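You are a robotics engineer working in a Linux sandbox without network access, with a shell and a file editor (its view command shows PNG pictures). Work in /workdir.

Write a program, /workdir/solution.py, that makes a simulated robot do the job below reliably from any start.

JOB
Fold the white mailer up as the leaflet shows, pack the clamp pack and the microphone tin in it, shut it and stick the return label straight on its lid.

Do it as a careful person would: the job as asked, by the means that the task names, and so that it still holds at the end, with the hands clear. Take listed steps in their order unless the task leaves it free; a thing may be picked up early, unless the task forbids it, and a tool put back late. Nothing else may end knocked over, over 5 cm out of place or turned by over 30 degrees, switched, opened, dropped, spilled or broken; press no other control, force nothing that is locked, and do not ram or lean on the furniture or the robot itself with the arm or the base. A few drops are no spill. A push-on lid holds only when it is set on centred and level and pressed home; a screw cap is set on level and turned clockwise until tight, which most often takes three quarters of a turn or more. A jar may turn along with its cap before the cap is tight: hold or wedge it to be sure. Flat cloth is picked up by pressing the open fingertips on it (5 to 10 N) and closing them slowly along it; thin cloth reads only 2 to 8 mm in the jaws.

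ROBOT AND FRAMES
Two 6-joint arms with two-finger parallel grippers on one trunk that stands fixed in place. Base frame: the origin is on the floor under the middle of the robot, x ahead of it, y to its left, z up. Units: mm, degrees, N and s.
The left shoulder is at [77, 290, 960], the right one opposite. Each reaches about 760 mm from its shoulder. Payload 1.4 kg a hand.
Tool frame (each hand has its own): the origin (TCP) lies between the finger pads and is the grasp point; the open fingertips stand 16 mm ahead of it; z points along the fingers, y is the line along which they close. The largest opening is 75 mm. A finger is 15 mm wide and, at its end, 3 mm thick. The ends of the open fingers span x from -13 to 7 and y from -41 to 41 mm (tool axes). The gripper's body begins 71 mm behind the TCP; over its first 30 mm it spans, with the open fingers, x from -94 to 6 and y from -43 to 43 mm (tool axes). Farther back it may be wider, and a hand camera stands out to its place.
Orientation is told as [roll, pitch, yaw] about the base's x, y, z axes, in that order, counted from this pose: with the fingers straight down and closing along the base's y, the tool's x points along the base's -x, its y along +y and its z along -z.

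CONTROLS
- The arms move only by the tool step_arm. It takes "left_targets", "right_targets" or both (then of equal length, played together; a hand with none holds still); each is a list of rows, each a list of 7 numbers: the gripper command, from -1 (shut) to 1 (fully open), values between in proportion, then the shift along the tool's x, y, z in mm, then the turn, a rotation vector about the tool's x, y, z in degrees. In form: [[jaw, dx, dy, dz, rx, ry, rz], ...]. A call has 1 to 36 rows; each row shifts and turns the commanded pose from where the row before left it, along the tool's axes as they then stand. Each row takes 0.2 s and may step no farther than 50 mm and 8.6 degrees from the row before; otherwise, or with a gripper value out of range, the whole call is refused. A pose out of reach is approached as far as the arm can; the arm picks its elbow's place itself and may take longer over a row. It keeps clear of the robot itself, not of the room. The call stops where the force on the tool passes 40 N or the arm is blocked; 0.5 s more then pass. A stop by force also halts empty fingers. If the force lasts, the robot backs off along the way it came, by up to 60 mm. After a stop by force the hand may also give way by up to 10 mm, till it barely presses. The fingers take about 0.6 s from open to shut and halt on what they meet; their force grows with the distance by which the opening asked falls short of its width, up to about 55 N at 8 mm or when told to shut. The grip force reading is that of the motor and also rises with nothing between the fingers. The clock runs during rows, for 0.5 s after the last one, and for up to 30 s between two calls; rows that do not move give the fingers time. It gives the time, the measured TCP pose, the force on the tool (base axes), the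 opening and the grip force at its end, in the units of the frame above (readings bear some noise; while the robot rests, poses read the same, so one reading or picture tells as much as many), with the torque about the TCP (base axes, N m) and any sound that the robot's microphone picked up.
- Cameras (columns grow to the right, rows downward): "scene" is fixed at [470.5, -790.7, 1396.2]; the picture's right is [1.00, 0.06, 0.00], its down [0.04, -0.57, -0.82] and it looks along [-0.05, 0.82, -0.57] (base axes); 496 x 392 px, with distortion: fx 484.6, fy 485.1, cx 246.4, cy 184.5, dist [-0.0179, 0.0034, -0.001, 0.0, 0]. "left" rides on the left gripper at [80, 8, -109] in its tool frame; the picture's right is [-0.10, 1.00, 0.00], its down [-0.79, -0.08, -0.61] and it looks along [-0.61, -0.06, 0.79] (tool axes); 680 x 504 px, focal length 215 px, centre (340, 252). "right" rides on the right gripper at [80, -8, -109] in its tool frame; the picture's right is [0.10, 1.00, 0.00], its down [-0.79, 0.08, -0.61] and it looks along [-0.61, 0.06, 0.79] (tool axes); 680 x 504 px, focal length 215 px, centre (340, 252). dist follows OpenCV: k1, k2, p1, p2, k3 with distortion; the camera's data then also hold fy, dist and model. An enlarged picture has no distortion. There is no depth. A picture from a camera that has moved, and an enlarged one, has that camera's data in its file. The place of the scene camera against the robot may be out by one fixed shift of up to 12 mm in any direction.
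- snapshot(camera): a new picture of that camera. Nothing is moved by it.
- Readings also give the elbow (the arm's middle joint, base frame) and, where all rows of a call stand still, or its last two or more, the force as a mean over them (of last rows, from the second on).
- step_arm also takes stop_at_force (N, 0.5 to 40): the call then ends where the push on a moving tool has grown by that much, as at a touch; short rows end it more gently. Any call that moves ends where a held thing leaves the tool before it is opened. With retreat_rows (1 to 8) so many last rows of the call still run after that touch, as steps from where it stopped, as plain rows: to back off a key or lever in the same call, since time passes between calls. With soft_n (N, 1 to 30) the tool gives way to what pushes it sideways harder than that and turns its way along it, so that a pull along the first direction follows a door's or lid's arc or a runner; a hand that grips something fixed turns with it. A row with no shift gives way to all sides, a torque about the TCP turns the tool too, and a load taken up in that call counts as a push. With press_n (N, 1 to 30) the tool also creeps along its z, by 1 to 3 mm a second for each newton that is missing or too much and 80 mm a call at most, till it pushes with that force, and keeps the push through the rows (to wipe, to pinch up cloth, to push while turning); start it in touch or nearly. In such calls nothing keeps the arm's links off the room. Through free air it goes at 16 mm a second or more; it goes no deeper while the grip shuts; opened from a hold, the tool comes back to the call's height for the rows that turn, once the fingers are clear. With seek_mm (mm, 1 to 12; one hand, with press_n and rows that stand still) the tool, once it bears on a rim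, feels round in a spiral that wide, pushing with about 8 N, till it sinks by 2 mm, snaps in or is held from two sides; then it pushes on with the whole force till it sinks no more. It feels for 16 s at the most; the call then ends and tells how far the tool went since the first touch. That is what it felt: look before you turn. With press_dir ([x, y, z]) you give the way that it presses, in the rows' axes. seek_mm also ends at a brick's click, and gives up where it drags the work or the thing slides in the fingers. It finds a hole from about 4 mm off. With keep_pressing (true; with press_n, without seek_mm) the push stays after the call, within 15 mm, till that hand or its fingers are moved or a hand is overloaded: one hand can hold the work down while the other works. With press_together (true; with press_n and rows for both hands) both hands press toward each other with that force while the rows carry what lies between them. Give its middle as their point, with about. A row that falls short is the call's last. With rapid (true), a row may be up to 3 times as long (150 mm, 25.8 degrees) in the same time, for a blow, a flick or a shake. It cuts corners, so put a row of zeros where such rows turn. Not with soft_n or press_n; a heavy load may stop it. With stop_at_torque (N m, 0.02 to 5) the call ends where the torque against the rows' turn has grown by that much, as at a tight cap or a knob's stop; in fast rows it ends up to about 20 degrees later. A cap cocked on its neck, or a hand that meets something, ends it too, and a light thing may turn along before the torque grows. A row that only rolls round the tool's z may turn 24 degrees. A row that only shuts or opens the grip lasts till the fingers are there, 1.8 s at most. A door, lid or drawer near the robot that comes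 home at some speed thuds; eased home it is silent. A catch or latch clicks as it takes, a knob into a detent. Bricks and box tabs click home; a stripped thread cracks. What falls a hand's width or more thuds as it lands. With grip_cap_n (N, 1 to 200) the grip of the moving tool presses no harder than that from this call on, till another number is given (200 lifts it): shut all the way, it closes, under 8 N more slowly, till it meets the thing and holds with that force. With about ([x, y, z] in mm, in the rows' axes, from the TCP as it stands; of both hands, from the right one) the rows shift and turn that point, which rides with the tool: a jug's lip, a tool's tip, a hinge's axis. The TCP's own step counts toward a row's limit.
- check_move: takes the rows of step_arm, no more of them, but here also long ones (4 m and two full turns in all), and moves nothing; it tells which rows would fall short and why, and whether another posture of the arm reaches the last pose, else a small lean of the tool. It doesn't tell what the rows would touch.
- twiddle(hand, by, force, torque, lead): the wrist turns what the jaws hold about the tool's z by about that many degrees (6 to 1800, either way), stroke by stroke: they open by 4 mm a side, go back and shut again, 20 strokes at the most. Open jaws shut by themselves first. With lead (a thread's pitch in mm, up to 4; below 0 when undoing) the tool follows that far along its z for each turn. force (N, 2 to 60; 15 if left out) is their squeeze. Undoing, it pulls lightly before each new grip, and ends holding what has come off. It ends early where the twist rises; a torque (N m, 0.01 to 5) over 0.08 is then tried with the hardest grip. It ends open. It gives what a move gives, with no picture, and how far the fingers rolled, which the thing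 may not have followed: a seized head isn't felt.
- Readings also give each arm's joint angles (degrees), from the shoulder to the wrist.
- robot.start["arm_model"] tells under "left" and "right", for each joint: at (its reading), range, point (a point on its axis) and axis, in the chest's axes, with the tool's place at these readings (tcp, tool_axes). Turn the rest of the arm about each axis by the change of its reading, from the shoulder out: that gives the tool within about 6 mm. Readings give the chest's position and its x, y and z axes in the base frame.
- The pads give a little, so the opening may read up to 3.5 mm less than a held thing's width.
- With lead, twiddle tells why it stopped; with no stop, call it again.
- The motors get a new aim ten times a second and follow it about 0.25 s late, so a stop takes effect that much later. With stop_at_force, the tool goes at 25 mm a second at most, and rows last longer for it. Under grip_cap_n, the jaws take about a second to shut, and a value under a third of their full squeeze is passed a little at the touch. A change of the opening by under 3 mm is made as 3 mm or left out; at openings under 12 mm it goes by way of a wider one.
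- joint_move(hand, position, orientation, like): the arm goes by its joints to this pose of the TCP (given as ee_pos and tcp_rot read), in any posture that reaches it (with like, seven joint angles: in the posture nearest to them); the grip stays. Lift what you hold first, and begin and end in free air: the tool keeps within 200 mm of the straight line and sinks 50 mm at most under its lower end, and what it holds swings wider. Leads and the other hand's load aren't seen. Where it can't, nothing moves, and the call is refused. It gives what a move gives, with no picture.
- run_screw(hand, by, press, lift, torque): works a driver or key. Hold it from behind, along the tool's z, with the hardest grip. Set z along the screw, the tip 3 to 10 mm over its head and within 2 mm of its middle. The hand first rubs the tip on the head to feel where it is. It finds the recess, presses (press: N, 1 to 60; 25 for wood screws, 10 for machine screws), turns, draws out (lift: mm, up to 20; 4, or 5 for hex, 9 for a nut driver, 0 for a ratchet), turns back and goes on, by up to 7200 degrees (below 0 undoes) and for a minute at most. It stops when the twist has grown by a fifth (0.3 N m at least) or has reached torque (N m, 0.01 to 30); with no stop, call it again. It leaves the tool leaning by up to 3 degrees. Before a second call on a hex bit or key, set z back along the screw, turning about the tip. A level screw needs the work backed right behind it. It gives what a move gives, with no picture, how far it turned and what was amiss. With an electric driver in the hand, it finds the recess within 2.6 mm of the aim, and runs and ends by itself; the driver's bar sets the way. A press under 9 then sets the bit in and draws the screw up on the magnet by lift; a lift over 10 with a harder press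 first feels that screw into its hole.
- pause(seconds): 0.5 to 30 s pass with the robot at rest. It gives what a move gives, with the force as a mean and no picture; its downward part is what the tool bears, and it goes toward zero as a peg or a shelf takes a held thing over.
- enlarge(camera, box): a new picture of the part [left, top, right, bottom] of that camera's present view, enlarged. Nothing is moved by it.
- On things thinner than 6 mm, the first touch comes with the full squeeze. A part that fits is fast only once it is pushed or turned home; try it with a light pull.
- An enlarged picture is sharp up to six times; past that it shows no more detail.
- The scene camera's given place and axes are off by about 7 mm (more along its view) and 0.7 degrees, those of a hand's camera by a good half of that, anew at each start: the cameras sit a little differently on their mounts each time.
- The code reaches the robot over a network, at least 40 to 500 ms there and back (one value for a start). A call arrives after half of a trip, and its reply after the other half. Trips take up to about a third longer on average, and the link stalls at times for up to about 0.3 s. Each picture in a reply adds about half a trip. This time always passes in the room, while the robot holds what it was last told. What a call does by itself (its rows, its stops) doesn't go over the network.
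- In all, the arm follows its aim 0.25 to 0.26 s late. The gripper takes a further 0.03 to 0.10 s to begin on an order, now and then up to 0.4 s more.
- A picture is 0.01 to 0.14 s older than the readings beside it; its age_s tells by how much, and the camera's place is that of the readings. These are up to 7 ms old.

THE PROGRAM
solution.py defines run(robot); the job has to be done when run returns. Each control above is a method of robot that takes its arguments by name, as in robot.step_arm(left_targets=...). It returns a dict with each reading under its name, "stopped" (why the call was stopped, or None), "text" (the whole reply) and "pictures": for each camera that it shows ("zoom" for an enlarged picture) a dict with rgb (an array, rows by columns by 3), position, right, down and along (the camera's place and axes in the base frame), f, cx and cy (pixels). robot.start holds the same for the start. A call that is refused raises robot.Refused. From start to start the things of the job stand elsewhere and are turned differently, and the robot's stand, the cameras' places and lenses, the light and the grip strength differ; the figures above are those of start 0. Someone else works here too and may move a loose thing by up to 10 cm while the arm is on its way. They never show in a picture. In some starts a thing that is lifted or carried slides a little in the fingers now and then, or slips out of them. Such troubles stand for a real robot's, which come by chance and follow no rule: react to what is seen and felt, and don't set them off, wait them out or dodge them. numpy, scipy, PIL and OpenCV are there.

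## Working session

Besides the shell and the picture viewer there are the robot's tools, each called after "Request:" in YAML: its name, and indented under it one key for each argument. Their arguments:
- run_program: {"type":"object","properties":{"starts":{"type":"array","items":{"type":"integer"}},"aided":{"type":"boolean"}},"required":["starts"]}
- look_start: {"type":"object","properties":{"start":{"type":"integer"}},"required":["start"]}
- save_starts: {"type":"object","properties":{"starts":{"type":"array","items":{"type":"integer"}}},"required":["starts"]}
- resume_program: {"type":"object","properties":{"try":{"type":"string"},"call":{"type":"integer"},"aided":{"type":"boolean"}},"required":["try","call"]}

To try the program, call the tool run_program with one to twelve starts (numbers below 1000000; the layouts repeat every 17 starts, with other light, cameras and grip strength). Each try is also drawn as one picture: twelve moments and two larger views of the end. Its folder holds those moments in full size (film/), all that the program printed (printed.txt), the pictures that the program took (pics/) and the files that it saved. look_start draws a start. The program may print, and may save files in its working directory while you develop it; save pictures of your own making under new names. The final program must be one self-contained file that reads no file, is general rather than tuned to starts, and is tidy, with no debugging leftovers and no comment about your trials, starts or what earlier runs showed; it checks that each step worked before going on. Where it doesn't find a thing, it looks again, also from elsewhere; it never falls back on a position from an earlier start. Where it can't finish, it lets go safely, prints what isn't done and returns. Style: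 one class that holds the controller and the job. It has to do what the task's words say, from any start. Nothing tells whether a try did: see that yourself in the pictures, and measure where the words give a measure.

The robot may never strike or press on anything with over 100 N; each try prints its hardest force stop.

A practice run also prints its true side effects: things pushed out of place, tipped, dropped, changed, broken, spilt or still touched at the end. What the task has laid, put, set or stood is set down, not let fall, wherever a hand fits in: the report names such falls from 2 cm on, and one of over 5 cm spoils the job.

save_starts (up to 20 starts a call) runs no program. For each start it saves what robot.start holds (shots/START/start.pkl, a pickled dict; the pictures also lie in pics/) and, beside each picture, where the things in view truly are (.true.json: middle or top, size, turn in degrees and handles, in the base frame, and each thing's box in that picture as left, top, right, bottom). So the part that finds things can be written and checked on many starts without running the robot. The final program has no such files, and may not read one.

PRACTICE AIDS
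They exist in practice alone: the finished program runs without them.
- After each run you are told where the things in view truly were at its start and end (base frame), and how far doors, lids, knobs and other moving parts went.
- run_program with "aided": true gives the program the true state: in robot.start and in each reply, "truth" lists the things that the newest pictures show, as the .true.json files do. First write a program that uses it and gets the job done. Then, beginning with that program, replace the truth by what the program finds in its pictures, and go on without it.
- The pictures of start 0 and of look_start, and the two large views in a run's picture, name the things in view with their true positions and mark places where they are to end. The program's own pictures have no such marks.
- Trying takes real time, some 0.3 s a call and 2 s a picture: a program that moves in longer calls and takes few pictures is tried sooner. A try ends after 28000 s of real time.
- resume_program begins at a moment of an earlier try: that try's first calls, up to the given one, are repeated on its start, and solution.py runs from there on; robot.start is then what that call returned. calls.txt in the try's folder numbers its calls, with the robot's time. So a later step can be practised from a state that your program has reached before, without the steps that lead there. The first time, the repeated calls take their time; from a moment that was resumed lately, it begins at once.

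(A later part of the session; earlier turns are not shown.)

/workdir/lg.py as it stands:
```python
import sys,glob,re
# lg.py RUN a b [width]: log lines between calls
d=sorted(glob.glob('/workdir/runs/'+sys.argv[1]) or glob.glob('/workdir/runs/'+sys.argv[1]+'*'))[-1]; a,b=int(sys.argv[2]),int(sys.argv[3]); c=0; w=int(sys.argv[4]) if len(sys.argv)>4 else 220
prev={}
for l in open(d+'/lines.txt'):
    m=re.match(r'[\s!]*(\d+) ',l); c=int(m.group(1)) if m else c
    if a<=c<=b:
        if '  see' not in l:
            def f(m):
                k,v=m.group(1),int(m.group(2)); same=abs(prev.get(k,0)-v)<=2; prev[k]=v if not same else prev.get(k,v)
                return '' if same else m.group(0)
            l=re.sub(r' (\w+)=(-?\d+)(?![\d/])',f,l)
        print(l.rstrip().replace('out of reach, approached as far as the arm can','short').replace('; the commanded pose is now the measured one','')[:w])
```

```bash
cd /workdir && cat dev/fit.py dev/devtools.py dev/e44.py mk.py
```

```text
    # ---------------------------------------------------------------- the mailer as it is folded

    def hangs_on(self, panel, other):
        return panel is not None and (panel == other or self.hangs_on(PANELS[panel][0], other))

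    def frame(self, panel, angles):
        """The turn and shift that take a panel of the flat blank to its place at these crease angles."""
        parent, crease, out, _ = PANELS[panel]
        if parent is None:
            return np.eye(3), np.zeros(3)
        R, t = self.frame(parent, angles)
        M, c = turn(*(angles.get(panel, 0) * np.cross(np.r_[out, 0], UP))), np.r_[crease, CARD / 2]
        return R @ M, t + R @ (c - M @ c)

    def blank_edges(self):
        """Points on the panels' edges: place, outward normal, panel, and the panel whose crease it is (0 for a cut edge)."""
        rows = []
        for k, (name, panel) in enumerate(PANELS.items()):
            for p, n in zip(*self.rim_points(np.array(panel[3]), 5)):
                creases = [j for j, (other, (parent, at, out, _)) in enumerate(PANELS.items())
                           if name in (other, parent) and abs(n @ out) > 0.9 and abs((p - at) @ out) < 2]
                rows.append((np.r_[p, CARD / 2], np.r_[n, 0], k, creases[0] if creases else 0))
        return [np.array(column) for column in zip(*rows)]

    def frames(self, angles):
        """The turns and shifts that take the panels of the flat blank to their places in the room."""
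        turns, shifts = zip(*[self.frame(panel, angles) for panel in PANELS])
        return self.box_R @ np.array(turns), np.array(shifts) @ self.box_R.T + self.box_p

    def edges(self, picture, angles):
        """The edges of the faces that a picture should show: places, directions across them, weights and panels."""
        flat, normal, panel, crease = self.rim
        turns, shifts = self.frames(angles)
        bend = np.radians([angles[name] for name in PANELS])[crease]
        P, out = np.einsum('nij,nj->ni', turns[panel], flat) + shifts[panel], np.einsum('nij,nj->ni', turns[panel], normal)
        face, ray = turns[panel, :, 2], P - picture['p']
        ray /= np.linalg.norm(ray, axis=1)[:, None]
        shown = ((crease == 0) | (np.abs(bend) > 0.5)) & (ray @ picture['R'][:, 2] > 0.2)
        for k, (M, t, (_, _, _, outline)) in enumerate(zip(turns, shifts, PANELS.values())):
            eye, Q = (picture['p'] - t) @ M - CARD / 2 * UP, (P - 2 * out - t) @ M - CARD / 2 * UP
            pierced = Q[:, :2] + (eye[:2] - Q[:, :2]) * (Q[:, 2:] / (Q[:, 2:] - eye[2]))
            sides = (np.roll(outline, -1, 0) - outline) @ [[0, -1], [1, 0]]
            shown &= ~((Q[:, 2] * np.sign(eye[2]) < -0.3) & (pierced @ sides.T < (sides * outline).sum(1)).all(1))
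        toward = -np.sign((face * ray).sum(1))[:, None] * CARD / 2
        P = P + toward * (face - out * np.tan(np.clip(bend, -1.6, 1.6) / 2)[:, None])
        across = np.cross(np.cross(face, out), ray)
        weight = np.linalg.norm(across, axis=1) + 1e-9
        across *= (np.sign((across * out).sum(1)) / weight)[:, None]
        weight *= np.minimum(np.abs((face * ray).sum(1)) / 0.3, 1)
        return P[shown], across[shown], weight[shown], panel[shown]

    def contrast(self, picture, P, across, reach):
        """How much each edge point looks like an edge of card at each offset across it, and whether it is in sight."""
        offsets = np.arange(-reach - 1.5, reach + 1.51, 0.5)
        strip = self.sample(picture['tones'], self.project(picture, P[:, None] + offsets[:, None] * across[:, None]))
        level, card, dark = np.moveaxis(np.nan_to_num(strip), 2, 0)
        step = np.abs(np.nan_to_num(strip[:, 1:-5, 0] - strip[:, 5:-1, 0]))
        middle = len(offsets) // 2
        sight = np.isfinite(strip[:, middle, 0]) * (1 - dark[:, middle - 4])
        return offsets[3:-3], step / (step + 0.15) * card[:, :-6] * (1 - dark[:, 6:]), sight

    def agreement(self, pictures, angles, ignored=()):
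        """The sum of the evidence for the edges that the pictures should show, and the number of those."""
        total = count = 0
        for picture in pictures:
            P, across, weight, panel = self.edges(picture, angles)
            if len(P):
                _, edge, sight = self.contrast(picture, P, across, 1.5)
                weight = weight * sight * ~np.isin(panel, ignored)
                total, count = total + weight @ (edge.max(1) - 0.35), count + weight.sum()
        return total, count

    def refine(self, pictures, reaches, loose, ignored):
        """Fit the mailer's place and creases, and the cameras' poses within their play, to the edges in the pictures."""
        names = list(PANELS)
        doubt = np.r_[30, 30, 15, [20 if name in loose else 3 for name in names], ([2.5] * 3 + [0.6] * 3) * len(pictures)]
        moved = np.zeros(len(doubt))
        for reach in reaches:
            turns, shifts = self.frames(self.angle)
            rows, misses, weights = [np.zeros((0, len(doubt)))], [[]], [[]]
            for i, picture in enumerate(pictures):
                P, across, weight, panel = self.edges(picture, self.angle)
                if not len(P):
                    continue
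                offsets, edge, _ = self.contrast(picture, P, across, reach)
                peak = (edge >= np.roll(edge, 1, 1)) & (edge >= np.roll(edge, -1, 1)) & (np.abs(offsets) < reach)
                edge = edge * peak * np.exp(-0.5 * (offsets / reach) ** 2)
                J = np.zeros((len(P), len(doubt)))
                J[:, :2], J[:, 2] = across[:, :2], np.radians(np.cross(P - self.box_p, across)[:, 2])
                for k, (_, crease, out, _) in enumerate(PANELS.values()):
                    moment = np.cross(P - turns[k] @ np.r_[crease, CARD / 2] - shifts[k], across)
                    J[:, 3 + k] = np.radians(moment @ turns[k] @ np.cross(np.r_[out, 0], UP)) * self.carries[k, panel]
                J[:, 3 + len(names) + 6 * i:][:, :6] = -np.c_[across, np.radians(np.cross(P - picture['p'], across))]
                rows.append(J)
                misses.append(offsets[edge.argmax(1)])
                weights.append(weight * np.maximum(edge.max(1) - 0.2, 0) * ~np.isin(panel, ignored))
            J, miss, weight, step = np.vstack(rows), np.concatenate(misses), np.concatenate(weights), 0 * moved
            for scale in (reach, reach / 2, reach / 4, reach / 4):
                w = weight / (1 + ((miss - J @ step) / scale) ** 2) / max(1, reach / 2) ** 2
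                step = np.linalg.solve(J.T @ (J * w[:, None]) + np.diag(doubt ** -2), J.T @ (w * miss) - moved / doubt ** 2)
            moved += step
            self.box_p, self.box_R = self.box_p + np.r_[step[:2], 0], turn(z=step[2]) @ self.box_R
            self.angle = {name: self.angle[name] + d for name, d in zip(names, step[3:])}
            for picture, d in zip(pictures, step[3 + len(names):].reshape(-1, 6)):
                picture['p'], picture['R'] = picture['p'] + d[:3], turn(*d[3:]) @ picture['R']

    def beyond(self, panels):
        """The numbers of these panels and of all that hang on them."""
        return np.flatnonzero(self.carries[[list(PANELS).index(panel) for panel in panels]].any(0))

    def likeliest(self, pictures, angles, panels, play):
        """The best agreement with the pictures when these panels are turned by up to `play`, and the angles that give it."""
        panel, *rest = panels
        tried = [{**angles, panel: a} for a in range(-60 if 'ear' in panel else -15, 160 if panel == 'flap' else 109, 3)
                 if abs(a - angles[panel]) <= play]
        scores = np.array([self.agreement(pictures, trial, self.beyond(rest))[0] for trial in tried])
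        peaks = [k for k in np.argsort(-scores) if scores[k] == scores[max(k - 4, 0):k + 5].max()]
        if not rest:
            return scores[peaks[0]], tried[peaks[0]]
        return max((self.likeliest(pictures, tried[k], rest, play) for k in peaks[:4 if self.hangs_on(rest[0], panel) else 1]),
                   key=lambda found: found[0])

    def fit(self, pictures, doubtful, play):
        """Fit the mailer's place and the angles of the doubtful panels to the pictures; returns how well it fits."""
        known = self.angle
        self.refine(pictures, (20, 14, 10, 6, 4, 3), (), self.beyond(doubtful))
        if doubtful:
            self.angle = self.likeliest(pictures, self.angle, doubtful, play)[1]
        self.refine(pictures, (5, 3, 2, 2), doubtful, ())
        total, count = self.agreement(pictures, self.angle)
        self.angle = {**known, **{panel: self.angle[panel] for panel in ('front', 'back', *doubtful)}}
        return total / max(count, 30)

    def search(self, pictures, doubtful):
        """Poses all round the mailer's last one that put its edges between card and wood, the best first."""
        shifts = np.stack(np.meshgrid(np.arange(-130, 131, 10), np.arange(-130, 131, 10), 0), -1).reshape(-1, 1, 3)
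        views = [(picture, np.float32(self.tones(picture)[2]), *self.edges(picture, self.angle)) for picture in pictures]
        found = []
        for yaw in range(-48, 49, 6):
            score = np.zeros(len(shifts))
            for (picture, wood, P, across, weight, panel), (offset, worth) in product(views, ((-6, -2), (6, 1))):
                if len(P):
                    places = (P + offset * across - self.box_p) @ turn(z=yaw).T + self.box_p + shifts
                    seen = np.nan_to_num(self.sample(wood, self.project(picture, places)), nan=0.5)
                    score += worth * seen @ (weight * ~np.isin(panel, self.beyond(doubtful)))
            found.append((score.max(), self.box_p + shifts[score.argmax(), 0], turn(z=yaw) @ self.box_R))
        return [pose[1:] for pose in sorted(found, key=lambda pose: -pose[0])[:4]]

    def look_at(self, hand, points, margin):
        """A picture that is enlarged to these points and a margin round them, as far as they are in view."""
        view = dict(self.lens[hand])
        view['p'], view['R'] = self.camera(hand)
        size = view['size']
        uv = np.clip(self.project(view, np.vstack([points + margin * way for way in np.r_[np.eye(3), -np.eye(3)]])), 0, size)
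        half = size / 2 * np.clip((np.ptp(uv, axis=0) / size).max(), 0.2, 1)
        middle = np.clip((uv.min(0) + uv.max(0)) / 2, half, size - half)
        return self.look(hand, np.r_[middle - half, middle + half])

    def view(self, hand, margin=20.0):
        """A picture of the mailer, with its brightness and how much each pixel looks like card and like a gripper."""
        corners = [np.c_[panel[3], np.zeros(len(panel[3]))] @ R.T + t for panel, R, t in zip(PANELS.values(), *self.frames(self.angle))]
        picture = self.look_at(hand, np.vstack(corners), margin)
        rgb = self.tones(picture)[0]
        cool, bright = np.clip(((rgb[..., 2] + 0.02) / (rgb[..., 0] + 0.02) - 0.55) / 0.2, 0, 1), np.clip((rgb[..., 0] - 0.2) / 0.08, 0, 1)
        picture['tones'] = np.dstack([np.log(rgb[..., 2] + 0.1), cool * bright, cv2.erode(cool * (1 - bright), np.ones((5, 5)))])
        return picture

    def see(self, pictures, *doubtful, play=180):
        """Take the mailer's place and the angles of the doubtful panels from these views, or else from wider ones."""
        known = self.box_p, self.box_R, self.angle

        def trial(views, box_p, box_R):
            self.box_p, self.box_R, self.angle = box_p, box_R, known[2]
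            outcome = self.fit([dict(view) for view in views], doubtful, play), self.box_p, self.box_R, self.angle
            self.box_p, self.box_R, self.angle = known
            return outcome

        best = trial(pictures, *known[:2])
        if best[0] < 0.2:
            self.log('   poor fit %.2f' % best[0])
            wide = [self.view(h, 150) for h in HANDS if any(picture['camera'] == h for picture in pictures)]
            other = max((trial(wide, *pose) for pose in self.search(wide, doubtful)), key=lambda outcome: outcome[0])
            best = other if other[0] > best[0] + 0.05 else best
        self.quality = best[0]  # dev
        if best[0] < 0.06:
            raise RuntimeError('the mailer does not look as it should')
        self.box_p, self.box_R, self.angle = best[1:]

    def confirm(self, *hands):
        """Make sure, just before the mailer is touched, that it still lies where it was seen."""
        p, R = self.box_p, self.box_R
        self.see([self.view(h) for h in hands])
        if np.linalg.norm(self.box_p - p) > 10 or abs(turn_of(R.T @ self.box_R)[2]) > 5:
            raise RuntimeError('the mailer has been moved')

import pickle, base64, zlib, time
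np.set_printoptions(precision=1, suppress=True, linewidth=200)
SHORT={'front':'F','back':'B','lid':'lid','flap':'flap','left front ear':'LFe','right front ear':'RFe','left back ear':'LBe','right back ear':'RBe','left outer':'Lo','right outer':'Ro','left top':'Lt','right top':'Rt','left inner':'Li','right inner':'Ri','left wing':'Lw','right wing':'Rw'}
HIST=[]; SEES=[]; MATCHES=[]; SNAP={}; PICS=[]; LINES=[]
def plain(k): return k.replace('white mailer ','').replace(' wall top',' top').replace(' wall','').replace('tuck ','').replace('lid wing','wing')
class Dev(MailerJob):
    quality=0
    def __init__(s, robot):
        s.ncall=0; s.tag=''; s.known={}
        class W:
            def __getattr__(w, n):
                a=getattr(robot,n)
                if n in ('start','Refused'): return a
                def f(**k):
                    s.ncall+=1; r=a(**k)
                    if r.get('truth') is not None: s.truth=r['truth']
                    for line in r['text'].split('\n'):
                        if n!='check_move' and any(x in line for x in ('sound','heard','click','stopped','reach','thud')): s.log('   !',s.ncall,line[:130])
                    return r
                return f
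        st=dict(robot.start)
        if 'arm_model' not in st or 'left' not in st.get('pictures',{}) or st['time']>0:
            s.robot=W(); s.state=st; s.truth=st.get('truth'); return
        super().__init__(W()); s.truth=st.get('truth')
    def log(s,*a): LINES.append(' '.join(str(x) for x in a))
    def on_look(s, camera, picture, reply):
        pic={k:v for k,v in picture.items() if k!='rgb'}; pic['jpg']=cv2.imencode('.jpg',picture['rgb'][...,::-1],[cv2.IMWRITE_JPEG_QUALITY,96,cv2.IMWRITE_JPEG_SAMPLING_FACTOR,cv2.IMWRITE_JPEG_SAMPLING_FACTOR_444])[1]
        import sys as _s; f=_s._getframe(); names=[]
        while f: names.append(f.f_code.co_name); f=f.f_back
        s.tag=' '.join([n for n in names if n not in ('on_look','look','look_at','view','<listcomp>','<genexpr>')][:2][::-1])
        PICS.append(dict(tag=s.tag,call=s.ncall,cam=camera,pic=pic,truth=reply.get('truth'),box=(s.box_p,s.box_R),tips={h:s.tip(h) for h in HANDS},jaw={h:s.state[h+'_grip_width'] for h in HANDS},q={h:s.joints(h) for h in HANDS},ang=dict(s.angle),gauge=getattr(s,'gauge',None),grips=list(s.grips)))
    def move(s,*a,**k):
        try: super().move(*a,**k)
        finally:
            s.snap(); HIST.append(dict(call=s.ncall,r=None,cmd=dict(s.command),goal=dict(s.goal),state={k:v for k,v in s.state.items() if k not in ('pictures','truth')}))
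    def T(s): return {plain(t['name']):t for t in s.truth or []}
    def ang(s):
        T=s.T(); o=' '.join(f"{v}={T[k]['now']:.0f}" for k,v in SHORT.items() if k in T and abs(T[k]['now'])>0.6)
        if 'white mailer' in T: c,y,t=s.true_box(); c=s.local(c); o+=f" |box {c[0]:.0f},{c[1]:.0f},{c[2]:.0f} y{(y-turn_of(s.box_R)[2]+90)%180-90:.0f} t{t}"
        return o
    def say(s, tag, *hands):
        o=f'{s.ncall:3d} {tag}'
        for h in hands:
            f=lambda a,d=0:','.join(f'{x:.{d}f}' for x in a); t=s.local(s.tip(h)[0])
            o+=f" {h[0].upper()}({f(t)}) d({f(s.local(s.goal[h][0])-t)}) r({f(s.box_R.T@turn_of(s.goal[h][1]@s.tip(h)[1].T))}) F({f(s.box_R.T@s.force(h))}) w{s.state[h+'_grip_width']:.0f}"
        if tag[0]=='>': o+=f' @{s.box_p[0]:.0f},{s.box_p[1]:.0f},{turn_of(s.box_R)[2]:.0f}'
        s.log(o,s.ang()); s.snap()
    def zoom(s, P, half, cam='scene'): return s.look_at(cam,P,half) if cam!='scene' else s.look('scene')
    def gauged(s,p): g=getattr(s,'gauge',(0,A(0,0,0))); return turn(z=g[0])@np.array(p,float)+g[1]
    def true_box(s):
        m=s.T()['white mailer']; return s.gauged(m['centre']),m['yaw']+90+getattr(s,'gauge',(0,))[0],m['tilt']
    def calibrate(s):
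        super().calibrate(); T={}
        for p in PICS[-3:]: T.update({t['name']:t for t in p['truth'] or []})
        if 'white mailer' in T:
            m=T['white mailer']; d=(turn_of(s.box_R)[2]-m['yaw']-90+90)%180-90; s.gauge=(d,np.r_[(s.box_p-turn(z=d)@np.array(m['centre']))[:2],0]); s.log('gauge %.1f'%d,s.box_p[:2]-m['centre'][:2])
        s.roomz=zlib.compress(np.clip(s.room,-99,99).astype(np.int8).tobytes()); s.snap()
    def gather(s,n):
        T={}
        for p in PICS[-n:]: T.update({plain(t['name']):t for t in p['truth'] or []})
        s.truth=list(T.values()) or s.truth
    def see(s,pictures,*doubtful,play=180):
        n=len(pictures); SEES.append(dict(pics=list(range(len(PICS)-n,len(PICS))),doubt=doubtful,play=play,box=(s.box_p,s.box_R),ang=dict(s.angle))); s.gather(n); p0=s.box_p
        try: super().see(pictures,*doubtful,play=play)
        finally:
            T=s.T(); e=''
            if 'white mailer' in T: c,y,t=s.true_box(); c=s.local(c); e=f"err {c[0]:.0f},{c[1]:.0f},{(y-turn_of(s.box_R)[2]+90)%180-90:.0f}"
            s.log(f"{s.ncall:3d}   see q{s.quality:.2f} moved {np.linalg.norm(s.box_p-p0):.0f} {e}",' '.join(f"{SHORT[k]}={s.angle[k]:.0f}"+(f"/{T[k]['now']:.0f}" if k in T else '') for k in doubtful)); s.snap()
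    def match(s,picture,name,*a):
        r=super().match(picture,name,*a); k=[i for i,p in enumerate(PICS) if p['pic']['p'] is picture['p']]
        MATCHES.append((k[-1] if k else None,name,a,r)); t=k and {t['name']:t for t in PICS[k[-1]]['truth'] or []}.get(name)
        if t: s.log(f"{s.ncall:3d}   match {name} {r[0]:.2f} err",s.box_R.T@(r[1]-s.gauged(t['centre'])),'true yaw %.0f tilt %.0f'%(t['yaw']+s.gauge[0]-turn_of(s.box_R)[2],t['tilt']))
        return r
    def force(s,h): return np.array(s.state[h+'_ft_force'])
    def snap(s):
        d={k:v for k,v in s.__dict__.items() if k not in ('robot','state','truth','views','room','roomz','rim','carries')}
        d['grips']={h:getattr(b,'__name__','by_ear') for h,b in s.grips.items()}
        d['state']={k:v for k,v in s.state.items() if k not in ('pictures','truth','arm_model')}
        SNAP[s.ncall]=(zlib.compress(pickle.dumps(d)),getattr(s,'roomz',None))
    def restore(s,mark):
        d,s.roomz=mark; s.__dict__.update(pickle.loads(zlib.decompress(d))); s.views=[]; s.rim=s.blank_edges(); s.carries=np.array([[s.hangs_on(b,a) for b in PANELS] for a in PANELS])
        s.grips={h:getattr(s,b) for h,b in s.grips.items()}
        if s.roomz: s.room=np.frombuffer(zlib.decompress(s.roomz),np.int8).reshape(MAP.shape[:2]).astype(float)
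def run(robot):
    s=Dev(robot)
    try:
        if MARK: s.restore(pickle.loads(base64.b64decode(MARK)))
        experiment(s)
    except Exception as e:
        import traceback; s.log('ERR',e,[f'{f.name}:{f.lineno}' for f in traceback.extract_tb(e.__traceback__)][2:])
    finally:
        pickle.dump((PICS,s.white,SEES,MATCHES),open('log.pkl','wb')); pickle.dump(SNAP,open('snap.pkl','wb')); pickle.dump((HIST,s.arm),open('hist.pkl','wb')); open('lines.txt','w').write('\n'.join(LINES)+'\n')
def sd(a): return np.sin(np.radians(a))
def cd(a): return np.cos(np.radians(a))
A=lambda *a: np.array(a,float)
def experiment(s):
    s.attempt(s.shut)
    s.inspect('lid','flap'); s.say('> lid')
import sys,base64,glob,pickle
# mk.py exp.py [run:call]
src=''.join(open('/workdir/dev/'+f).read() for f in ('core.py','see.py','fit.py','things.py','fold.py','job.py','devtools.py'))
mark=b''
if len(sys.argv)>2:
    r,c=sys.argv[2].split(':'); d=sorted(glob.glob('/workdir/runs/'+r) or glob.glob('/workdir/runs/'+r+'*'))[-1]; S=pickle.load(open(d+'/snap.pkl','rb')); mark=pickle.dumps(S[int(c)])
src+=f'\nMARK={base64.b64encode(mark).decode()!r}\n'+open(sys.argv[1]).read()
compile(src,'solution.py','exec'); open('/workdir/solution.py','w').write(src)
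```

Request:
resume_program:
  try: "084_start137"
  call: 507
  aided: true

```text
start 137: the program ran to its end; ended at 980 s after 36 calls; force stops 0; side effects: none; picture: runs/090_start137/film.png
truly, at the start (base frame, mm): white mailer middle [376.0, 15.0, 741.0], turned -129.0 degrees; clamp pack middle [419.0, 340.0, 752.0], turned 113.0 degrees; white mailer inside top [379.0, 12.0, 743.0], turned -129.0 degrees; microphone tin middle [328.0, 309.0, 752.0], turned 109.0 degrees; return label middle [354.0, -299.0, 815.0], turned -92.0 degrees; white mailer right outer wall middle [305.0, -72.0, 741.0], turned to -0.0 degrees (shut 90.0, open 0.0); white mailer right front ear middle [250.0, -15.0, 741.0], turned to -0.0 degrees (shut 90.0, open 0.0); white mailer right wall top middle [285.0, -97.0, 741.0], turned to -0.0 degrees (shut 90.0, open 0.0); white mailer right inner wall middle [266.0, -121.0, 741.0], turned to -0.0 degrees (shut 90.0, open 0.0); white mailer left front ear middle [379.0, 144.0, 741.0], turned to -0.0 degrees (shut 90.0, open 0.0); white mailer right back ear middle [372.0, -114.0, 741.0], turned to 0.0 degrees (shut 90.0, open 0.0); white mailer front wall middle [314.0, 65.0, 741.0], turned to 0.0 degrees (shut 90.0, open 0.0); loan tray middle [373.0, 324.0, 744.0], turned 109.0 degrees; white mailer back wall middle [438.0, -36.0, 741.0], turned to -0.0 degrees (shut 90.0, open 0.0); white mailer left outer wall middle [446.0, 102.0, 741.0], turned to -0.0 degrees (shut 90.0, open 0.0); white mailer left wall top middle [466.0, 127.0, 741.0], turned to -0.0 degrees (shut 90.0, open 0.0)
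truly, at the end (base frame, mm): white mailer middle [313.0, 67.0, 741.0], turned -94.0 degrees; clamp pack middle [306.0, 41.0, 751.0], turned 85.0 degrees; white mailer inside top [317.0, 66.0, 743.0], turned -94.0 degrees; microphone tin middle [318.0, 95.0, 751.0], turned 99.0 degrees; return label middle [354.0, -299.0, 815.0], turned -92.0 degrees; white mailer right lid wing middle [335.0, -6.0, 848.0], turned to 92.0 degrees (shut 90.0, open 0.0); white mailer right wall top middle [307.0, -13.0, 799.0], turned to 81.2 degrees (shut 90.0, open 0.0); white mailer left lid wing middle [345.0, 136.0, 848.0], turned to 91.5 degrees (shut 90.0, open 0.0); loan tray middle [373.0, 324.0, 744.0], turned 109.0 degrees; white mailer left wall top middle [318.0, 147.0, 799.0], turned to 82.9 degrees (shut 90.0, open 0.0); white mailer right outer wall middle [307.0, -17.0, 770.0], turned to 89.6 degrees (shut 90.0, open 0.0); white mailer right inner wall middle [307.0, -9.0, 772.0], turned to 98.0 degrees (shut 90.0, open 0.0); white mailer right back ear middle [336.0, -15.0, 768.0], turned to 89.5 degrees (shut 90.0, open 0.0); white mailer left outer wall middle [318.0, 150.0, 770.0], turned to 89.6 degrees (shut 90.0, open 0.0); white mailer left front ear middle [289.0, 149.0, 769.0], turned to 89.5 degrees (shut 90.0, open 0.0); white mailer left inner wall middle [318.0, 143.0, 772.0], turned to 96.3 degrees (shut 90.0, open 0.0)
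truly, parts that move: white mailer right outer wall turns from 90 (shut) to 0 (open) degrees: -0 at the start, -0 to 89.6 on the way, 89.6 at the end; white mailer right front ear turns from 90 (shut) to 0 (open) degrees: -0 at the start, -0 to 89.5 on the way, 89.5 at the end; white mailer right wall top turns from 90 (shut) to 0 (open) degrees: -0 at the start, -0 to 81.2 on the way, 81.2 at the end; white mailer right inner wall turns from 90 (shut) to 0 (open) degrees: -0 at the start, -0 to 98 on the way, 98 at the end; white mailer left front ear turns from 90 (shut) to 0 (open) degrees: -0 at the start, -0 to 89.5 on the way, 89.5 at the end; white mailer right back ear turns from 90 (shut) to 0 (open) degrees: 0 at the start, 0 to 89.5 on the way, 89.5 at the end; white mailer front wall turns from 90 (shut) to 0 (open) degrees: 0 at the start, 0 to 90.1 on the way, 90.1 at the end; white mailer back wall turns from 90 (shut) to 0 (open) degrees: -0 at the start, -0 to 91.3 on the way, 91.1 at the end
trouble: the flap does not go into the mailer
```

```bash
cd /workdir && python3 lg.py 090 0 999 150; cat show.py
```

```text
517   see q0.33 moved 4 err 2,-1,-0 lid=-1 flap=44
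522   see q0.39 moved 5 err 1,3,-0
524 landed R(56,2,189) d(5,-4,2) r(-0,-1,-0) F(3,4,3) w68 B=89 flap=58 RBe=89 Lo=90 Lt=83 Rt=81 Li=96 Lw=92 Rw=92 |box 1,3,3 y-0 t1
525 down R(-18,-4,115) d(-4,4,8) r(1,0,1) F(4,1,0) w68 F=90 lid=4 flap=48 Ro=90 Ri=98 |box -30,6,1 y-2 t0
   poor fit 0.00
527   see q0.27 moved 32 err 1,2,-0 lid=7/5 flap=78/48
527 lid R(14,-7,115) d(-4,4,8) r(1,0,1) F(4,1,0) w68 |box 1,2,1 y-0 t0
   poor fit -0.00
531   see q0.21 moved 34 err 2,-0,0 lid=23/8 flap=88/62
531 lid R(11,-9,103) d(-8,1,-1) r(0,1,1) F(2,2,3) w68 lid=8 flap=62 |box 2,-0,1 y0 t0
531 trouble in shut: the flap does not go into the mailer L(44,204,139) d(-1,1,-4) r(-0,0,1) F(-1,-1,0) w31 R(11,-9,103) d(-8,1,-1) r(0,1,1) F(2,2,3) 
543   see q0.31 moved 11 err 5,2,-1 lid=3/2 flap=47/47
543 > lid @315,51,-6 lid=2 flap=47 LFe=90 |box 5,2,1 y-1 t0
import sys,glob,pickle,cv2,numpy as np
# show.py run a-b[,c-d] [cams lrs] [cols]: montage of the logged pictures with calls in these ranges
d=sorted(glob.glob('/workdir/runs/'+sys.argv[1]) or glob.glob('/workdir/runs/'+sys.argv[1].strip('-')+'*'))[-1]
L=pickle.load(open(d+'/log.pkl','rb'))[0]; cams=sys.argv[3] if len(sys.argv)>3 else 'lrs'
rg=[[int(x) for x in r.split('-')] for r in sys.argv[2].split(',')]
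sel=[i for i,p in enumerate(L) if any(r[0]<=p['call']<=r[-1] for r in rg) and p['cam'][0] in cams]
n=len(sel); cols=int(sys.argv[4]) if len(sys.argv)>4 else (3 if n<=9 else 4 if n<=16 else 5); w=min(520,1560//cols); h=int(w*0.75)
ims=[]
for i in sel:
    im=cv2.resize(cv2.imdecode(L[i]['pic']['jpg'],1),(w,h),interpolation=cv2.INTER_AREA); im=(255*(im/255.)**0.8).astype(np.uint8)
    cv2.putText(im,f"c{L[i]['call']} {L[i]['cam'][0]} {L[i]['tag'][-22:]}",(5,16),0,0.5,(0,255,0),2); ims.append(im)
while len(ims)%cols and n>cols: ims.append(np.zeros_like(ims[0]))
cv2.imwrite('/workdir/tmp/a.jpg',np.vstack([np.hstack(ims[k:k+cols]) for k in range(0,len(ims),cols)])); print(d,n)
```

View /workdir/runs/090_start137/film.png

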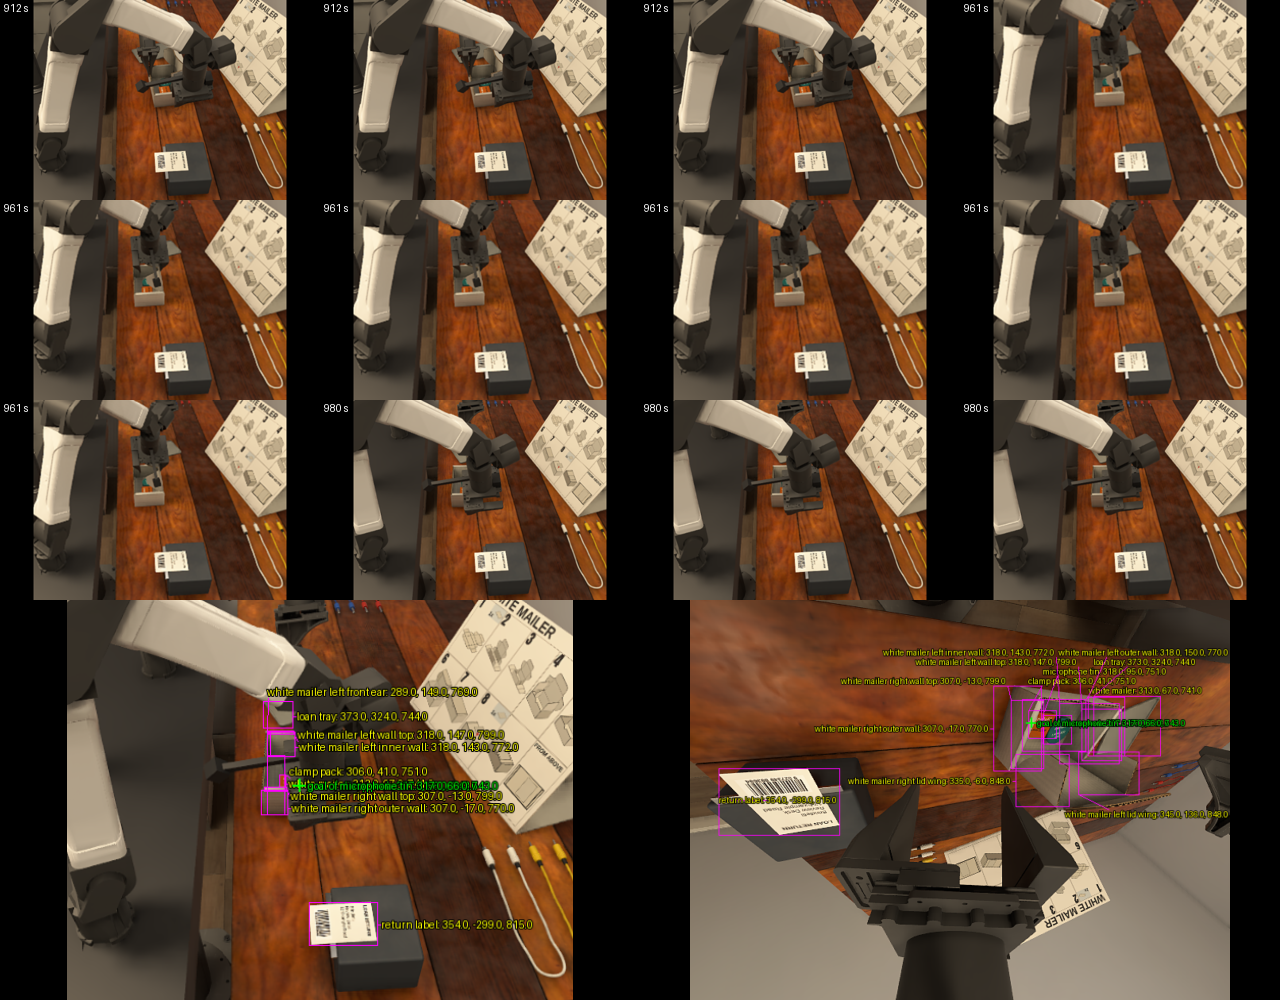

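```bash
cd /workdir; ls dev083 dev084; echo ---083; sed -n '/self.angle\[hand + . wing.\] = 91/,$p' dev083/fold.py; sed -n '/def shut/,/def fold_up/p' dev083/job.py; echo ---084;  sed -n '/self.angle\[hand + . wing.\] = 91/,$p' dev084/fold.py; sed -n '/def shut/,/def fold_up/p' dev084/job.py; python3 -c "import mujoco" 
```

```text
dev083:
all.py
base.py
common.py
core.py
devtools.py
e1.py
e10.py
e11.py
e12.py
e13.py
e14.py
e15.py
e16.py
e17.py
e18.py
e19.py
e2.py
e20.py
e21.py
e22.py
e23.py
e24.py
e25.py
e26.py
e27.py
e28.py
e29.py
e3.py
e30.py
e31.py
e32.py
e33.py
e34.py
e35.py
e36.py
e37.py
e38.py
e39.py
e4.py
e40.py
e41.py
e42.py
e43.py
e5.py
e6.py
e7.py
e8.py
e9.py
fit.py
flat.py
fold.py
fold_076.py
fold_078.py
fold_firm.py
fold_q.py
fold_q5.py
fold_w.py
job.py
kin.py
old080
plan.py
see.py
things.py

dev084:
all.py
base.py
common.py
core.py
devtools.py
e1.py
e10.py
e11.py
e12.py
e13.py
e14.py
e15.py
e16.py
e17.py
e18.py
e19.py
e2.py
e20.py
e21.py
e22.py
e23.py
e24.py
e25.py
e26.py
e27.py
e28.py
e29.py
e3.py
e30.py
e31.py
e32.py
e33.py
e34.py
e35.py
e36.py
e37.py
e38.py
e39.py
e4.py
e40.py
e41.py
e42.py
e43.py
e5.py
e6.py
e7.py
e8.py
e9.py
fit.py
flat.py
fold.py
fold_076.py
fold_078.py
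fold_firm.py
fold_q.py
fold_q5.py
fold_w.py
job.py
kin.py
old080
plan.py
see.py
things.py
---083
        self.angle[hand + ' wing'] = 91

    def corner(self, hand, lid, flap, press, spare=0.0):
        """The pose and opening with one fingertip on the tuck flap and the other `spare` behind the lid."""
        angles, lean, v = {'back': 90, 'lid': lid, 'flap': flap}, np.interp(lid, [0, 20, 70], [-4, 0, 38]), SIDE[hand] * 24
        p = self.outside('flap', (208.5 + 34, v), angles, 1.5)[0]
        on_lid, normal = self.outside('lid', (160, v), angles, 1.5)
        across = turn(y=-lean) @ [1, 0, 0]
        jaw = (on_lid - p) @ normal / (across @ normal) + spare
        return *self.pose(p + across * jaw / 2, self.turned(self.slanted(hand, 26, 0, 90), (0, -lean, 0)), -press * UP), jaw

    def fold_flap(self, hand):
        """Push the creased flap down till it makes a corner with the lid, and hold that corner."""
        lid, flap = self.angle['lid'], self.angle['flap']
        p, R, _, jaw = self.corner(hand, lid, flap + 8, 0, 18)
        self.go(hand, (p + self.box_R @ [-26, 0, 42], R, [], jaw), (p + 25 * UP, R), rest=1)
        self.settle(hand, p + 25 * UP, R, within=2, tries=2)
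        self.go(hand, *[self.corner(hand, lid, a, a / 34, 15) for a in np.linspace(flap + 8, 98, 4)], step=10, rest=1)
        self.say('down', hand)
        self.go(hand, self.corner(hand, lid + 6, 106, 3), step=5, rest=1)
        self.settle(hand, *self.goal[hand][:2], within=3, tries=2)
        self.say('corner', hand)
        self.angle.update({'lid': lid + 6, 'flap': 106})

    def lead_in(self, hand, other):
        """Lower the lid by that corner, watching that the flap stays bent enough to pass inside the front wall."""
        for _ in range(16):
            self.see([self.view(other)], 'lid', 'flap', play=24)
            lid, flap = self.angle['lid'], self.angle['flap']
            self.say('lid', hand)
            if lid > 66 and flap > 96:
                return
            if flap < 85:
                break
            end = min(lid + 14, 74 if flap > 110 else 42), np.clip(flap + 7, 108, FLAP_BEND + 7 * (flap > FLAP_BEND + 7))
            p, _, _, jaw = self.corner(hand, lid, flap, 0)
            shift, slack = self.goal[hand][0] - p, np.clip(self.jaw[hand] - jaw, -5, 2)
            stops = [self.corner(hand, a, b, 3, slack) for a, b in np.linspace((lid, flap), end, 4)[1:]]
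            self.go(hand, *[(p + shift, *more) for p, *more in stops], step=8, rest=2)
            self.angle['lid'], self.angle['flap'] = end
        raise RuntimeError('the flap does not go into the mailer')

    def press_lid(self, hand, other):
        """Take the lid over from the other hand and press it home."""
        R = self.slanted(hand, 30, 8)

        def on_lid(angle):
            return self.outside('lid', (108.6 + 50, SIDE[hand] * 42), {'back': 90, 'lid': angle}, 2)[0]

        place = on_lid(self.angle['lid'])
        self.go(hand, self.pose(place + [0, SIDE[hand] * 20, 60], R), *self.touch(hand, *self.pose(place, R, -4 * UP)), jaw=0, rest=1)
        self.say('taken', hand)
        p, R1 = self.tip(other)[0], self.goal[other][1]
        self.go(other, (p - 15 * R1[:, 2], R1, [], 45), (p - 60 * R1[:, 2] + 20 * UP, R1), step=10)
        self.say('out', other)
        for press in (6, 10, 15):
            self.go(hand, self.pose(on_lid(90), R, -press * UP), step=5, rest=2)
            self.say('press', hand)
        self.lift(hand, 120)
        self.angle.update({'lid': 90, 'flap': 88})
    def shut(self):
        self.over_flap()
        self.fold_flap('right')
        self.release('left')
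        self.aside('left', 80, 0)
        self.lead_in('right', 'left')
        self.press_lid('left', 'right')

    def fold_up(self):
---084
        self.angle[hand + ' wing'] = 91

    def corner(self, hand, lid, flap, press, spare=0.0):
        """The pose and opening with one fingertip on the tuck flap and the other `spare` behind the lid."""
        angles, lean, v = {'back': 90, 'lid': lid, 'flap': flap}, np.interp(lid, [0, 20, 70], [-4, 0, 38]), SIDE[hand] * 24
        p = self.outside('flap', (208.5 + 34, v), angles, 1.5)[0]
        on_lid, normal = self.outside('lid', (160, v), angles, 1.5)
        across = turn(y=-lean) @ [1, 0, 0]
        jaw = (on_lid - p) @ normal / (across @ normal) + spare
        return *self.pose(p + across * jaw / 2, self.turned(self.slanted(hand, 26, 0, 90), (0, -lean, 0)), -press * UP), jaw

    def fold_flap(self, hand):
        """Push the creased flap down till it makes a corner with the lid, and hold that corner."""
        lid, flap = self.angle['lid'], self.angle['flap']
        p, R, _, jaw = self.corner(hand, lid, flap + 8, 0, 18)
        self.go(hand, (p + self.box_R @ [-26, 0, 42], R, [], jaw), (p + 25 * UP, R), rest=1)
        self.settle(hand, p + 25 * UP, R, within=2, tries=2)
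        self.go(hand, *[self.corner(hand, lid, a, a / 34, 15) for a in np.linspace(flap + 8, 96, 4)], step=10, rest=1)
        self.say('down', hand)
        self.go(hand, self.corner(hand, lid + 10, 99, 3), step=5, rest=1)
        self.say('corner', hand)
        self.angle.update({'lid': lid + 8, 'flap': 106})

    def lead_in(self, hand, other):
        """Lower the lid by that corner, watching that the flap stays just bent enough to pass inside the front wall."""
        place = self.box_p
        for _ in range(22):
            self.see([self.view(other)], 'lid', 'flap', play=21)
            lid, flap = self.angle['lid'], self.angle['flap']
            self.say('lid', hand)
            if lid > 66 and flap > 96:
                return
            if flap < 80 or np.linalg.norm(self.box_p - place) > 25:
                break
            more = 9 * (flap < 128 and (lid < 40 or flap > 109))
            bend = np.clip(FLAP_BEND - 6 * (lid < 30) - flap, -12, 6)
            shift = self.goal[hand][0] - self.corner(hand, lid, FLAP_BEND, 0)[0] + 0.6 * bend * self.box_R @ turn(y=-lid) @ -UP
            p, *rest = self.corner(hand, lid + more, FLAP_BEND, 3)
            self.go(hand, (p + shift, *rest), step=6, rest=2)
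            self.angle.update({'lid': lid + more, 'flap': flap + bend})
        raise RuntimeError('the flap does not go into the mailer')

    def press_lid(self, hand, other):
        """Take the lid over from the other hand and press it home."""
        R = self.slanted(hand, 30, 8)

        def on_lid(angle):
            return self.outside('lid', (108.6 + 50, SIDE[hand] * 42), {'back': 90, 'lid': angle}, 2)[0]

        place = on_lid(self.angle['lid'])
        self.go(hand, self.pose(place + [0, SIDE[hand] * 20, 60], R), *self.touch(hand, *self.pose(place, R, -4 * UP)), jaw=0, rest=1)
        self.say('taken', hand)
        p, R1 = self.tip(other)[0], self.goal[other][1]
        self.go(other, (p - 15 * R1[:, 2], R1, [], 45), (p - 60 * R1[:, 2] + 20 * UP, R1), step=10)
        self.say('out', other)
        for press in (6, 10, 15):
            self.go(hand, self.pose(on_lid(90), R, -press * UP), step=5, rest=2)
            self.say('press', hand)
        self.lift(hand, 120)
        self.angle.update({'lid': 90, 'flap': 88})
    def shut(self):
        self.over_flap()
        self.fold_flap('right')
        self.release('left')
        self.aside('left', 80, 0)
        self.lead_in('right', 'left')
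        self.press_lid('left', 'right')

    def fold_up(self):
```

```bash
cd /workdir && cat dry.py | head -120; cat dev/e44d.py; cat lg.py
```

```text
# dry.py layout[,layout] [lim] [exp.py]: run the job on a perfect fake robot, report clearances per call
import sys,types,traceback
exec(open('/workdir/dev/plan.py').read())
src=''.join(open('/workdir/dev/'+f).read() for f in ('core.py','see.py','fit.py','things.py','fold.py','job.py','devtools.py'))+'\nMARK=""\n'+open(sys.argv[3] if len(sys.argv)>3 else '/workdir/dev/all.py').read()
G={}; exec(src,G); ROOMS=pickle.load(open('/workdir/tmp/rooms.pkl','rb'))
def short(a): return {v:a[k] for k,v in G['SHORT'].items()}
class Dry(G['MailerJob']):
    lim=float(sys.argv[2]) if len(sys.argv)>2 else 4
    def __init__(d,k):
        d.q={}; d.ncall=0; d.out={}; d.k=k
        super().__init__(Rb); d.state=dict(d.state); d.room,d.T,d.box_p,d.box_R=ROOMS[k]; d.obst=[]
        t=d.T['return label']; M=turn(z=(t['yaw']+180)%180-90); d.lab=(A(*t['centre']),M); d.obst.append(('feeder',d.lab[0]+M@A(41,0,-38),M,A(60,59,37.5)))
        a,b=[A(*d.T[n]['centre']) for n in ('clamp pack','microphone tin')]; M=turn(z=np.degrees(np.arctan2(*(a-b)[1::-1])))
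        d.obst+=[('tray',(a+b)/2-A(0,0,8),M,A(100,55,4)),('pack',a,M,A(22,28,8.5)),('tin',b,M,A(23,23,8.5))]
        for h in HANDS: d.goal[h]=d.full(d.park(h)); d.q[h]=ik(h,*d.park(h))[0]
        d.cur={h:(*d.tip(h),0) for h in HANDS}
    def joints(d,h): return d.q[h] if h in d.q else super().joints(h)
    def tip(d,h): return d.goal[h][:2] if hasattr(d,'goal') else super().tip(h)
    def body(d,P,r): return min((boxd([P[:,0]-165,np.abs(P[:,2]-875)-15,np.abs(P[:,1])-420])-r)[:-16].min(),(boxd([np.hypot(P[:,0]-60,np.abs(P[:,1])-300)-55,np.abs(P[:,2]-950)-70])-r)[:-22].min())
    def hindrance(d,h,poses):
        T=d.track(h,poses,40,8); q=d.joints(h)
        for p,R,j in T or []:
            q=d.solve(h,p,R,q)[0]
            if d.body(*hand_pts(s,h,p+R@TIP,R,j,q)[:2])<8: return 'body'
        return 'out of reach' if T is None else ''
    def move(d,left=None,right=None,jaw=None,step=30.,swing=7.,rest=0,**o):
        st=[f for f in traceback.extract_stack()[1:-1] if f.name not in('go','achieve','settle','attempt')]; where=' '.join(f.name for f in st[-2:])+f':{st[-1].lineno}'
        d.ncall+=1; d.jaw.update(jaw or {}); paths={h:d.off_body(h,p) for h,p in zip(HANDS,(left,right)) if p}; T={h:d.track(h,p,step,swing) for h,p in paths.items()}; w={}
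        for h in T:
            if T[h] is None: w[h[0]+'UNREACH']=-[k for k in range(len(paths[h])) if d.track(h,paths[h][:k+1],step,swing) is None][0]; T[h]=[]; d.q[h]=ik(h,*paths[h][-1][:2])[0]
        s.box_p,s.box_R=d.box_p,d.box_R; n=max([len(t) for t in T.values()]+[0])
        X=card(short(d.angle)); names=np.concatenate([[n]*len(x) for n,x in X.items()]); Xw=np.concatenate(list(X.values()))
        for k in range(n):
            for h in T:
                if T[h]:
                    p,R,j=T[h][min(k,len(T[h])-1)]; d.q[h]=d.solve(h,p,R,d.joints(h))[0]; d.cur[h]=(p+R@TIP,R,j)
            for h in T if (n-1-k)%2==0 else []:
                o_=G['OTHER'][h]; P,r,dep=hand_pts(s,h,*d.cur[h],d.joints(h)); f,b,_=hand_sdf(s,o_,*d.goal[o_][:2],d.jaw[o_],d.joints(o_),P) if o_ not in T else hand_sdf(s,o_,*d.cur[o_],d.joints(o_),P)
                c=[('arm',(np.minimum(f,b)-r).min()-(0 if 'label' in where or 'lid' in where else 18)),('board',d.body(P,r)-4),('joint',d.margin(h,d.joints(h))+1)]
                c+=[(nm,(boxd((np.abs((P-c0)@M)-hs).T)-r).min()) for nm,c0,M,hs in d.obst if not any(x in where for x in ('pick','take_label','put_in','set_down'))]
                if st[-1].name in ('aside','block','guide','lift','over_flap','stick_label','take_label','show_label','pick','find') or 'back=' in (st[-1].line or ''):
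                    f,b,_=hand_sdf(s,h,*d.cur[h],d.joints(h),Xw); c.append((':'+names[np.minimum(f+4,b).argmin()],np.minimum(f+4,b).min()))
                for nm,v in c: w[h[0]+nm]=min(w.get(h[0]+nm,999),v)
        for h in paths:
            d.goal[h]=d.full(paths[h][-1]); d.jaw[h]=d.cur[h][2]; d.cur[h]=(*d.goal[h][:2],d.jaw[h])
        for h in HANDS: d.state[h+'_grip_width']=getattr(d,'w',51)
        for k,v in w.items():
            if v<d.lim: OUT.setdefault((where,k),{}).setdefault(d.k,[]).append(v)
    def say(d,*a):
        if 'trouble' in a[0] or 'STOP' in a[0]: print(d.k,a[0])
        if a[0]=='squeezed': d.clicks+=1
    def log(d,*a):
        if 'dodge' in a[0] or 'target' in a[0]: print(d.k,traceback.extract_stack()[-6].name,*a)
    def see(d,*a,**k):
        if 'flap' in a: d.angle['flap']=max(d.angle['flap'],45)
    def view(d,*a): return {}
    def look(d,*a): return {}
    look_at=look
    def calibrate(d):
        for h in HANDS: d.go(h,d.park(h))
    locate_blank=calibrate
    def steer(d,target,press): super().steer(target,press); d.box_p,d.box_R=target,np.eye(3)
    def match(d,pic,n,origin,*a):
        if len(a)>3: return 1,origin,0
        t=d.T[n]; return 1,A(*t['centre'][:2],origin[2]),(t['yaw'] if n!='return label' else (t['yaw']+180)%180-90)
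    def refind(d,h,n,p,yaw):
        d.w=48 if 'tin' in n else 40 if abs((d.goal[h][1][:,1]@turn(z=yaw)[:,0]))<0.5 else 56; print(d.k,'grip 56') if d.w==56 and 'pack' in n else 0; return p,0
    def is_packed(d,*a): return True
    def find_label(d,h): return d.find(h,'return label',815.5)[:2]
    def label_on_lid(d): d.inspect('lid'); return 0
OUT={}
for k in (range(17) if sys.argv[1]=='all' else eval('['+sys.argv[1]+']')):
    d=Dry(k)
    try: G['experiment'](d)
    except Exception as e: print(k,'ERR',e,[f'{f.name}:{f.lineno}' for f in traceback.extract_tb(e.__traceback__)][-4:])
for (where,k),v in OUT.items(): print(where,k,' '.join(f'{n}:{min(x):.0f}' for n,x in v.items()) if len(v)<7 else f'x{len(v)} {min(map(min,v.values())):.0f}..{max(map(min,v.values())):.0f}')
def experiment(s):
    s.box_p=A(388,42,740); s.box_R=np.eye(3)
    s.angle.update({k:90 for k in PANELS if k!='base'}); s.angle.update(lid=0,flap=45)
    for h in HANDS: s.aside(h,0)
    s.shut()
import sys,glob,re
# lg.py RUN a b [width]: log lines between calls
d=sorted(glob.glob('/workdir/runs/'+sys.argv[1]) or glob.glob('/workdir/runs/'+sys.argv[1]+'*'))[-1]; a,b=int(sys.argv[2]),int(sys.argv[3]); c=0; w=int(sys.argv[4]) if len(sys.argv)>4 else 220
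prev={}
for l in open(d+'/lines.txt'):
    m=re.match(r'[\s!]*(\d+) ',l); c=int(m.group(1)) if m else c
    if a<=c<=b:
        if '  see' not in l:
            def f(m):
                k,v=m.group(1),int(m.group(2)); same=abs(prev.get(k,0)-v)<=2; prev[k]=v if not same else prev.get(k,v)
                return '' if same else m.group(0)
            l=re.sub(r' (\w+)=(-?\d+)(?![\d/])',f,l)
        print(l.rstrip().replace('out of reach, approached as far as the arm can','short').replace('; the commanded pose is now the measured one','')[:w])
```

```bash
cd /workdir && python3 -c "import mujoco; print(mujoco.__version__)" 2>&1; python3 -c "import numba; print(numba.__version__)" 2>&1; which gcc g++ cc; python3 lg.py 085 0 999 170 | head -30; python3 lg.py 086 0 999 170 | head -30
```

```text
3.10.0
Traceback (most recent call last):
  File "<string>", line 1, in <module>
    import numba; print(numba.__version__)
    ^^^^^^^^^^^^
ModuleNotFoundError: No module named 'numba'
513   see q0.35 moved 4 err 2,-1,-0 lid=-1 flap=44
517   see q0.40 moved 4 err 1,3,-0
519 landed R(63,-5,185) d(1,-2,4) r(1,-1,-0) F(4,3,1) w60 B=90 flap=50 RBe=89 Lo=90 Lt=83 Rt=81 Ri=98 Lw=92 Rw=92 |box 1,3,1 y-0 t0
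ERR can't multiply sequence by non-int of type 'numpy.bool' ['attempt:1465', 'shut:1636', 'press_flap:1228']
513   see q0.32 moved 4 err 2,-1,-0 lid=-1 flap=44
517   see q0.39 moved 4 err 1,3,-1
519 landed R(62,-5,185) d(2,-3,5) r(0,-1,0) F(1,1,-1) w60 B=90 flap=51 RBe=89 Lo=90 Lt=83 Rt=81 Ri=98 Lw=92 Rw=92 |box 1,3,1 y-1 t0
520 down R(-21,-8,114) d(-3,2,2) r(1,1,0) F(1,-0,2) w57 F=90 lid=47 flap=61 Ro=90 |box 2,3,1 y-1 t0
521   see q0.40 moved 1 err 1,3,-0 lid=48/47 flap=61/61
521 lid a=32 R(-21,-8,114) d(-3,2,2) r(1,1,0) F(1,-0,2) w57 |box 1,3,1 y-0 t0
523   see q0.43 moved 1 err 0,2,-0 lid=63/62 flap=60/60
523 lid a=26 R(-32,-10,96) d(11,4,9) r(1,-3,0) F(3,2,1) w46 lid=62 |box 0,2,1 y-0 t0
525   see q0.41 moved 2 err 0,4,-0 lid=53/52 flap=57/57
525 lid a=22 lag=-8 R(-28,-9,112) d(12,4,5) r(2,-2,0) F(-3,-1,1) w40 lid=52 flap=57 |box 0,4,1 y-0 t0
   poor fit 0.20
528   see q0.39 moved 9 err -0,1,-1 lid=56/55 flap=55/55
528 lid a=18 R(-30,-10,112) d(7,4,10) r(1,-2,1) F(4,3,1) w33 lid=55 |box -0,1,1 y-1 t0
530   see q0.42 moved 7 err 1,3,-0 lid=55/54 flap=52/52
530 lid a=14 R(-28,-8,114) d(7,3,10) r(1,-2,0) F(3,2,2) w27 flap=52 |box 1,3,1 y-0 t0
530 trouble in shut: the flap does not go into the mailer L(-9,217,139) d(-0,0,-4) r(-0,0,1) F(-1,0,0) w31 R(-28,-8,114) d(7,3,10) r(1,-2,0) F(3,2,2) w27 |box 1,3,1 y-0 t
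542   see q0.27 moved 3 err -1,-4,0 lid=34/40 flap=47/49
542 > lid @409,46,6 lid=40 flap=49 LFe=89 LBe=90 Li=96 |box -1,-4,1 y0 t0which: no gcc in (/usr/local/sbin:/usr/local/bin:/usr/sbin:/usr/bin:/sbin:/bin)
which: no g++ in (/usr/local/sbin:/usr/local/bin:/usr/sbin:/usr/bin:/sbin:/bin)
which: no cc in (/usr/local/sbin:/usr/local/bin:/usr/sbin:/usr/bin:/sbin:/bin)
```

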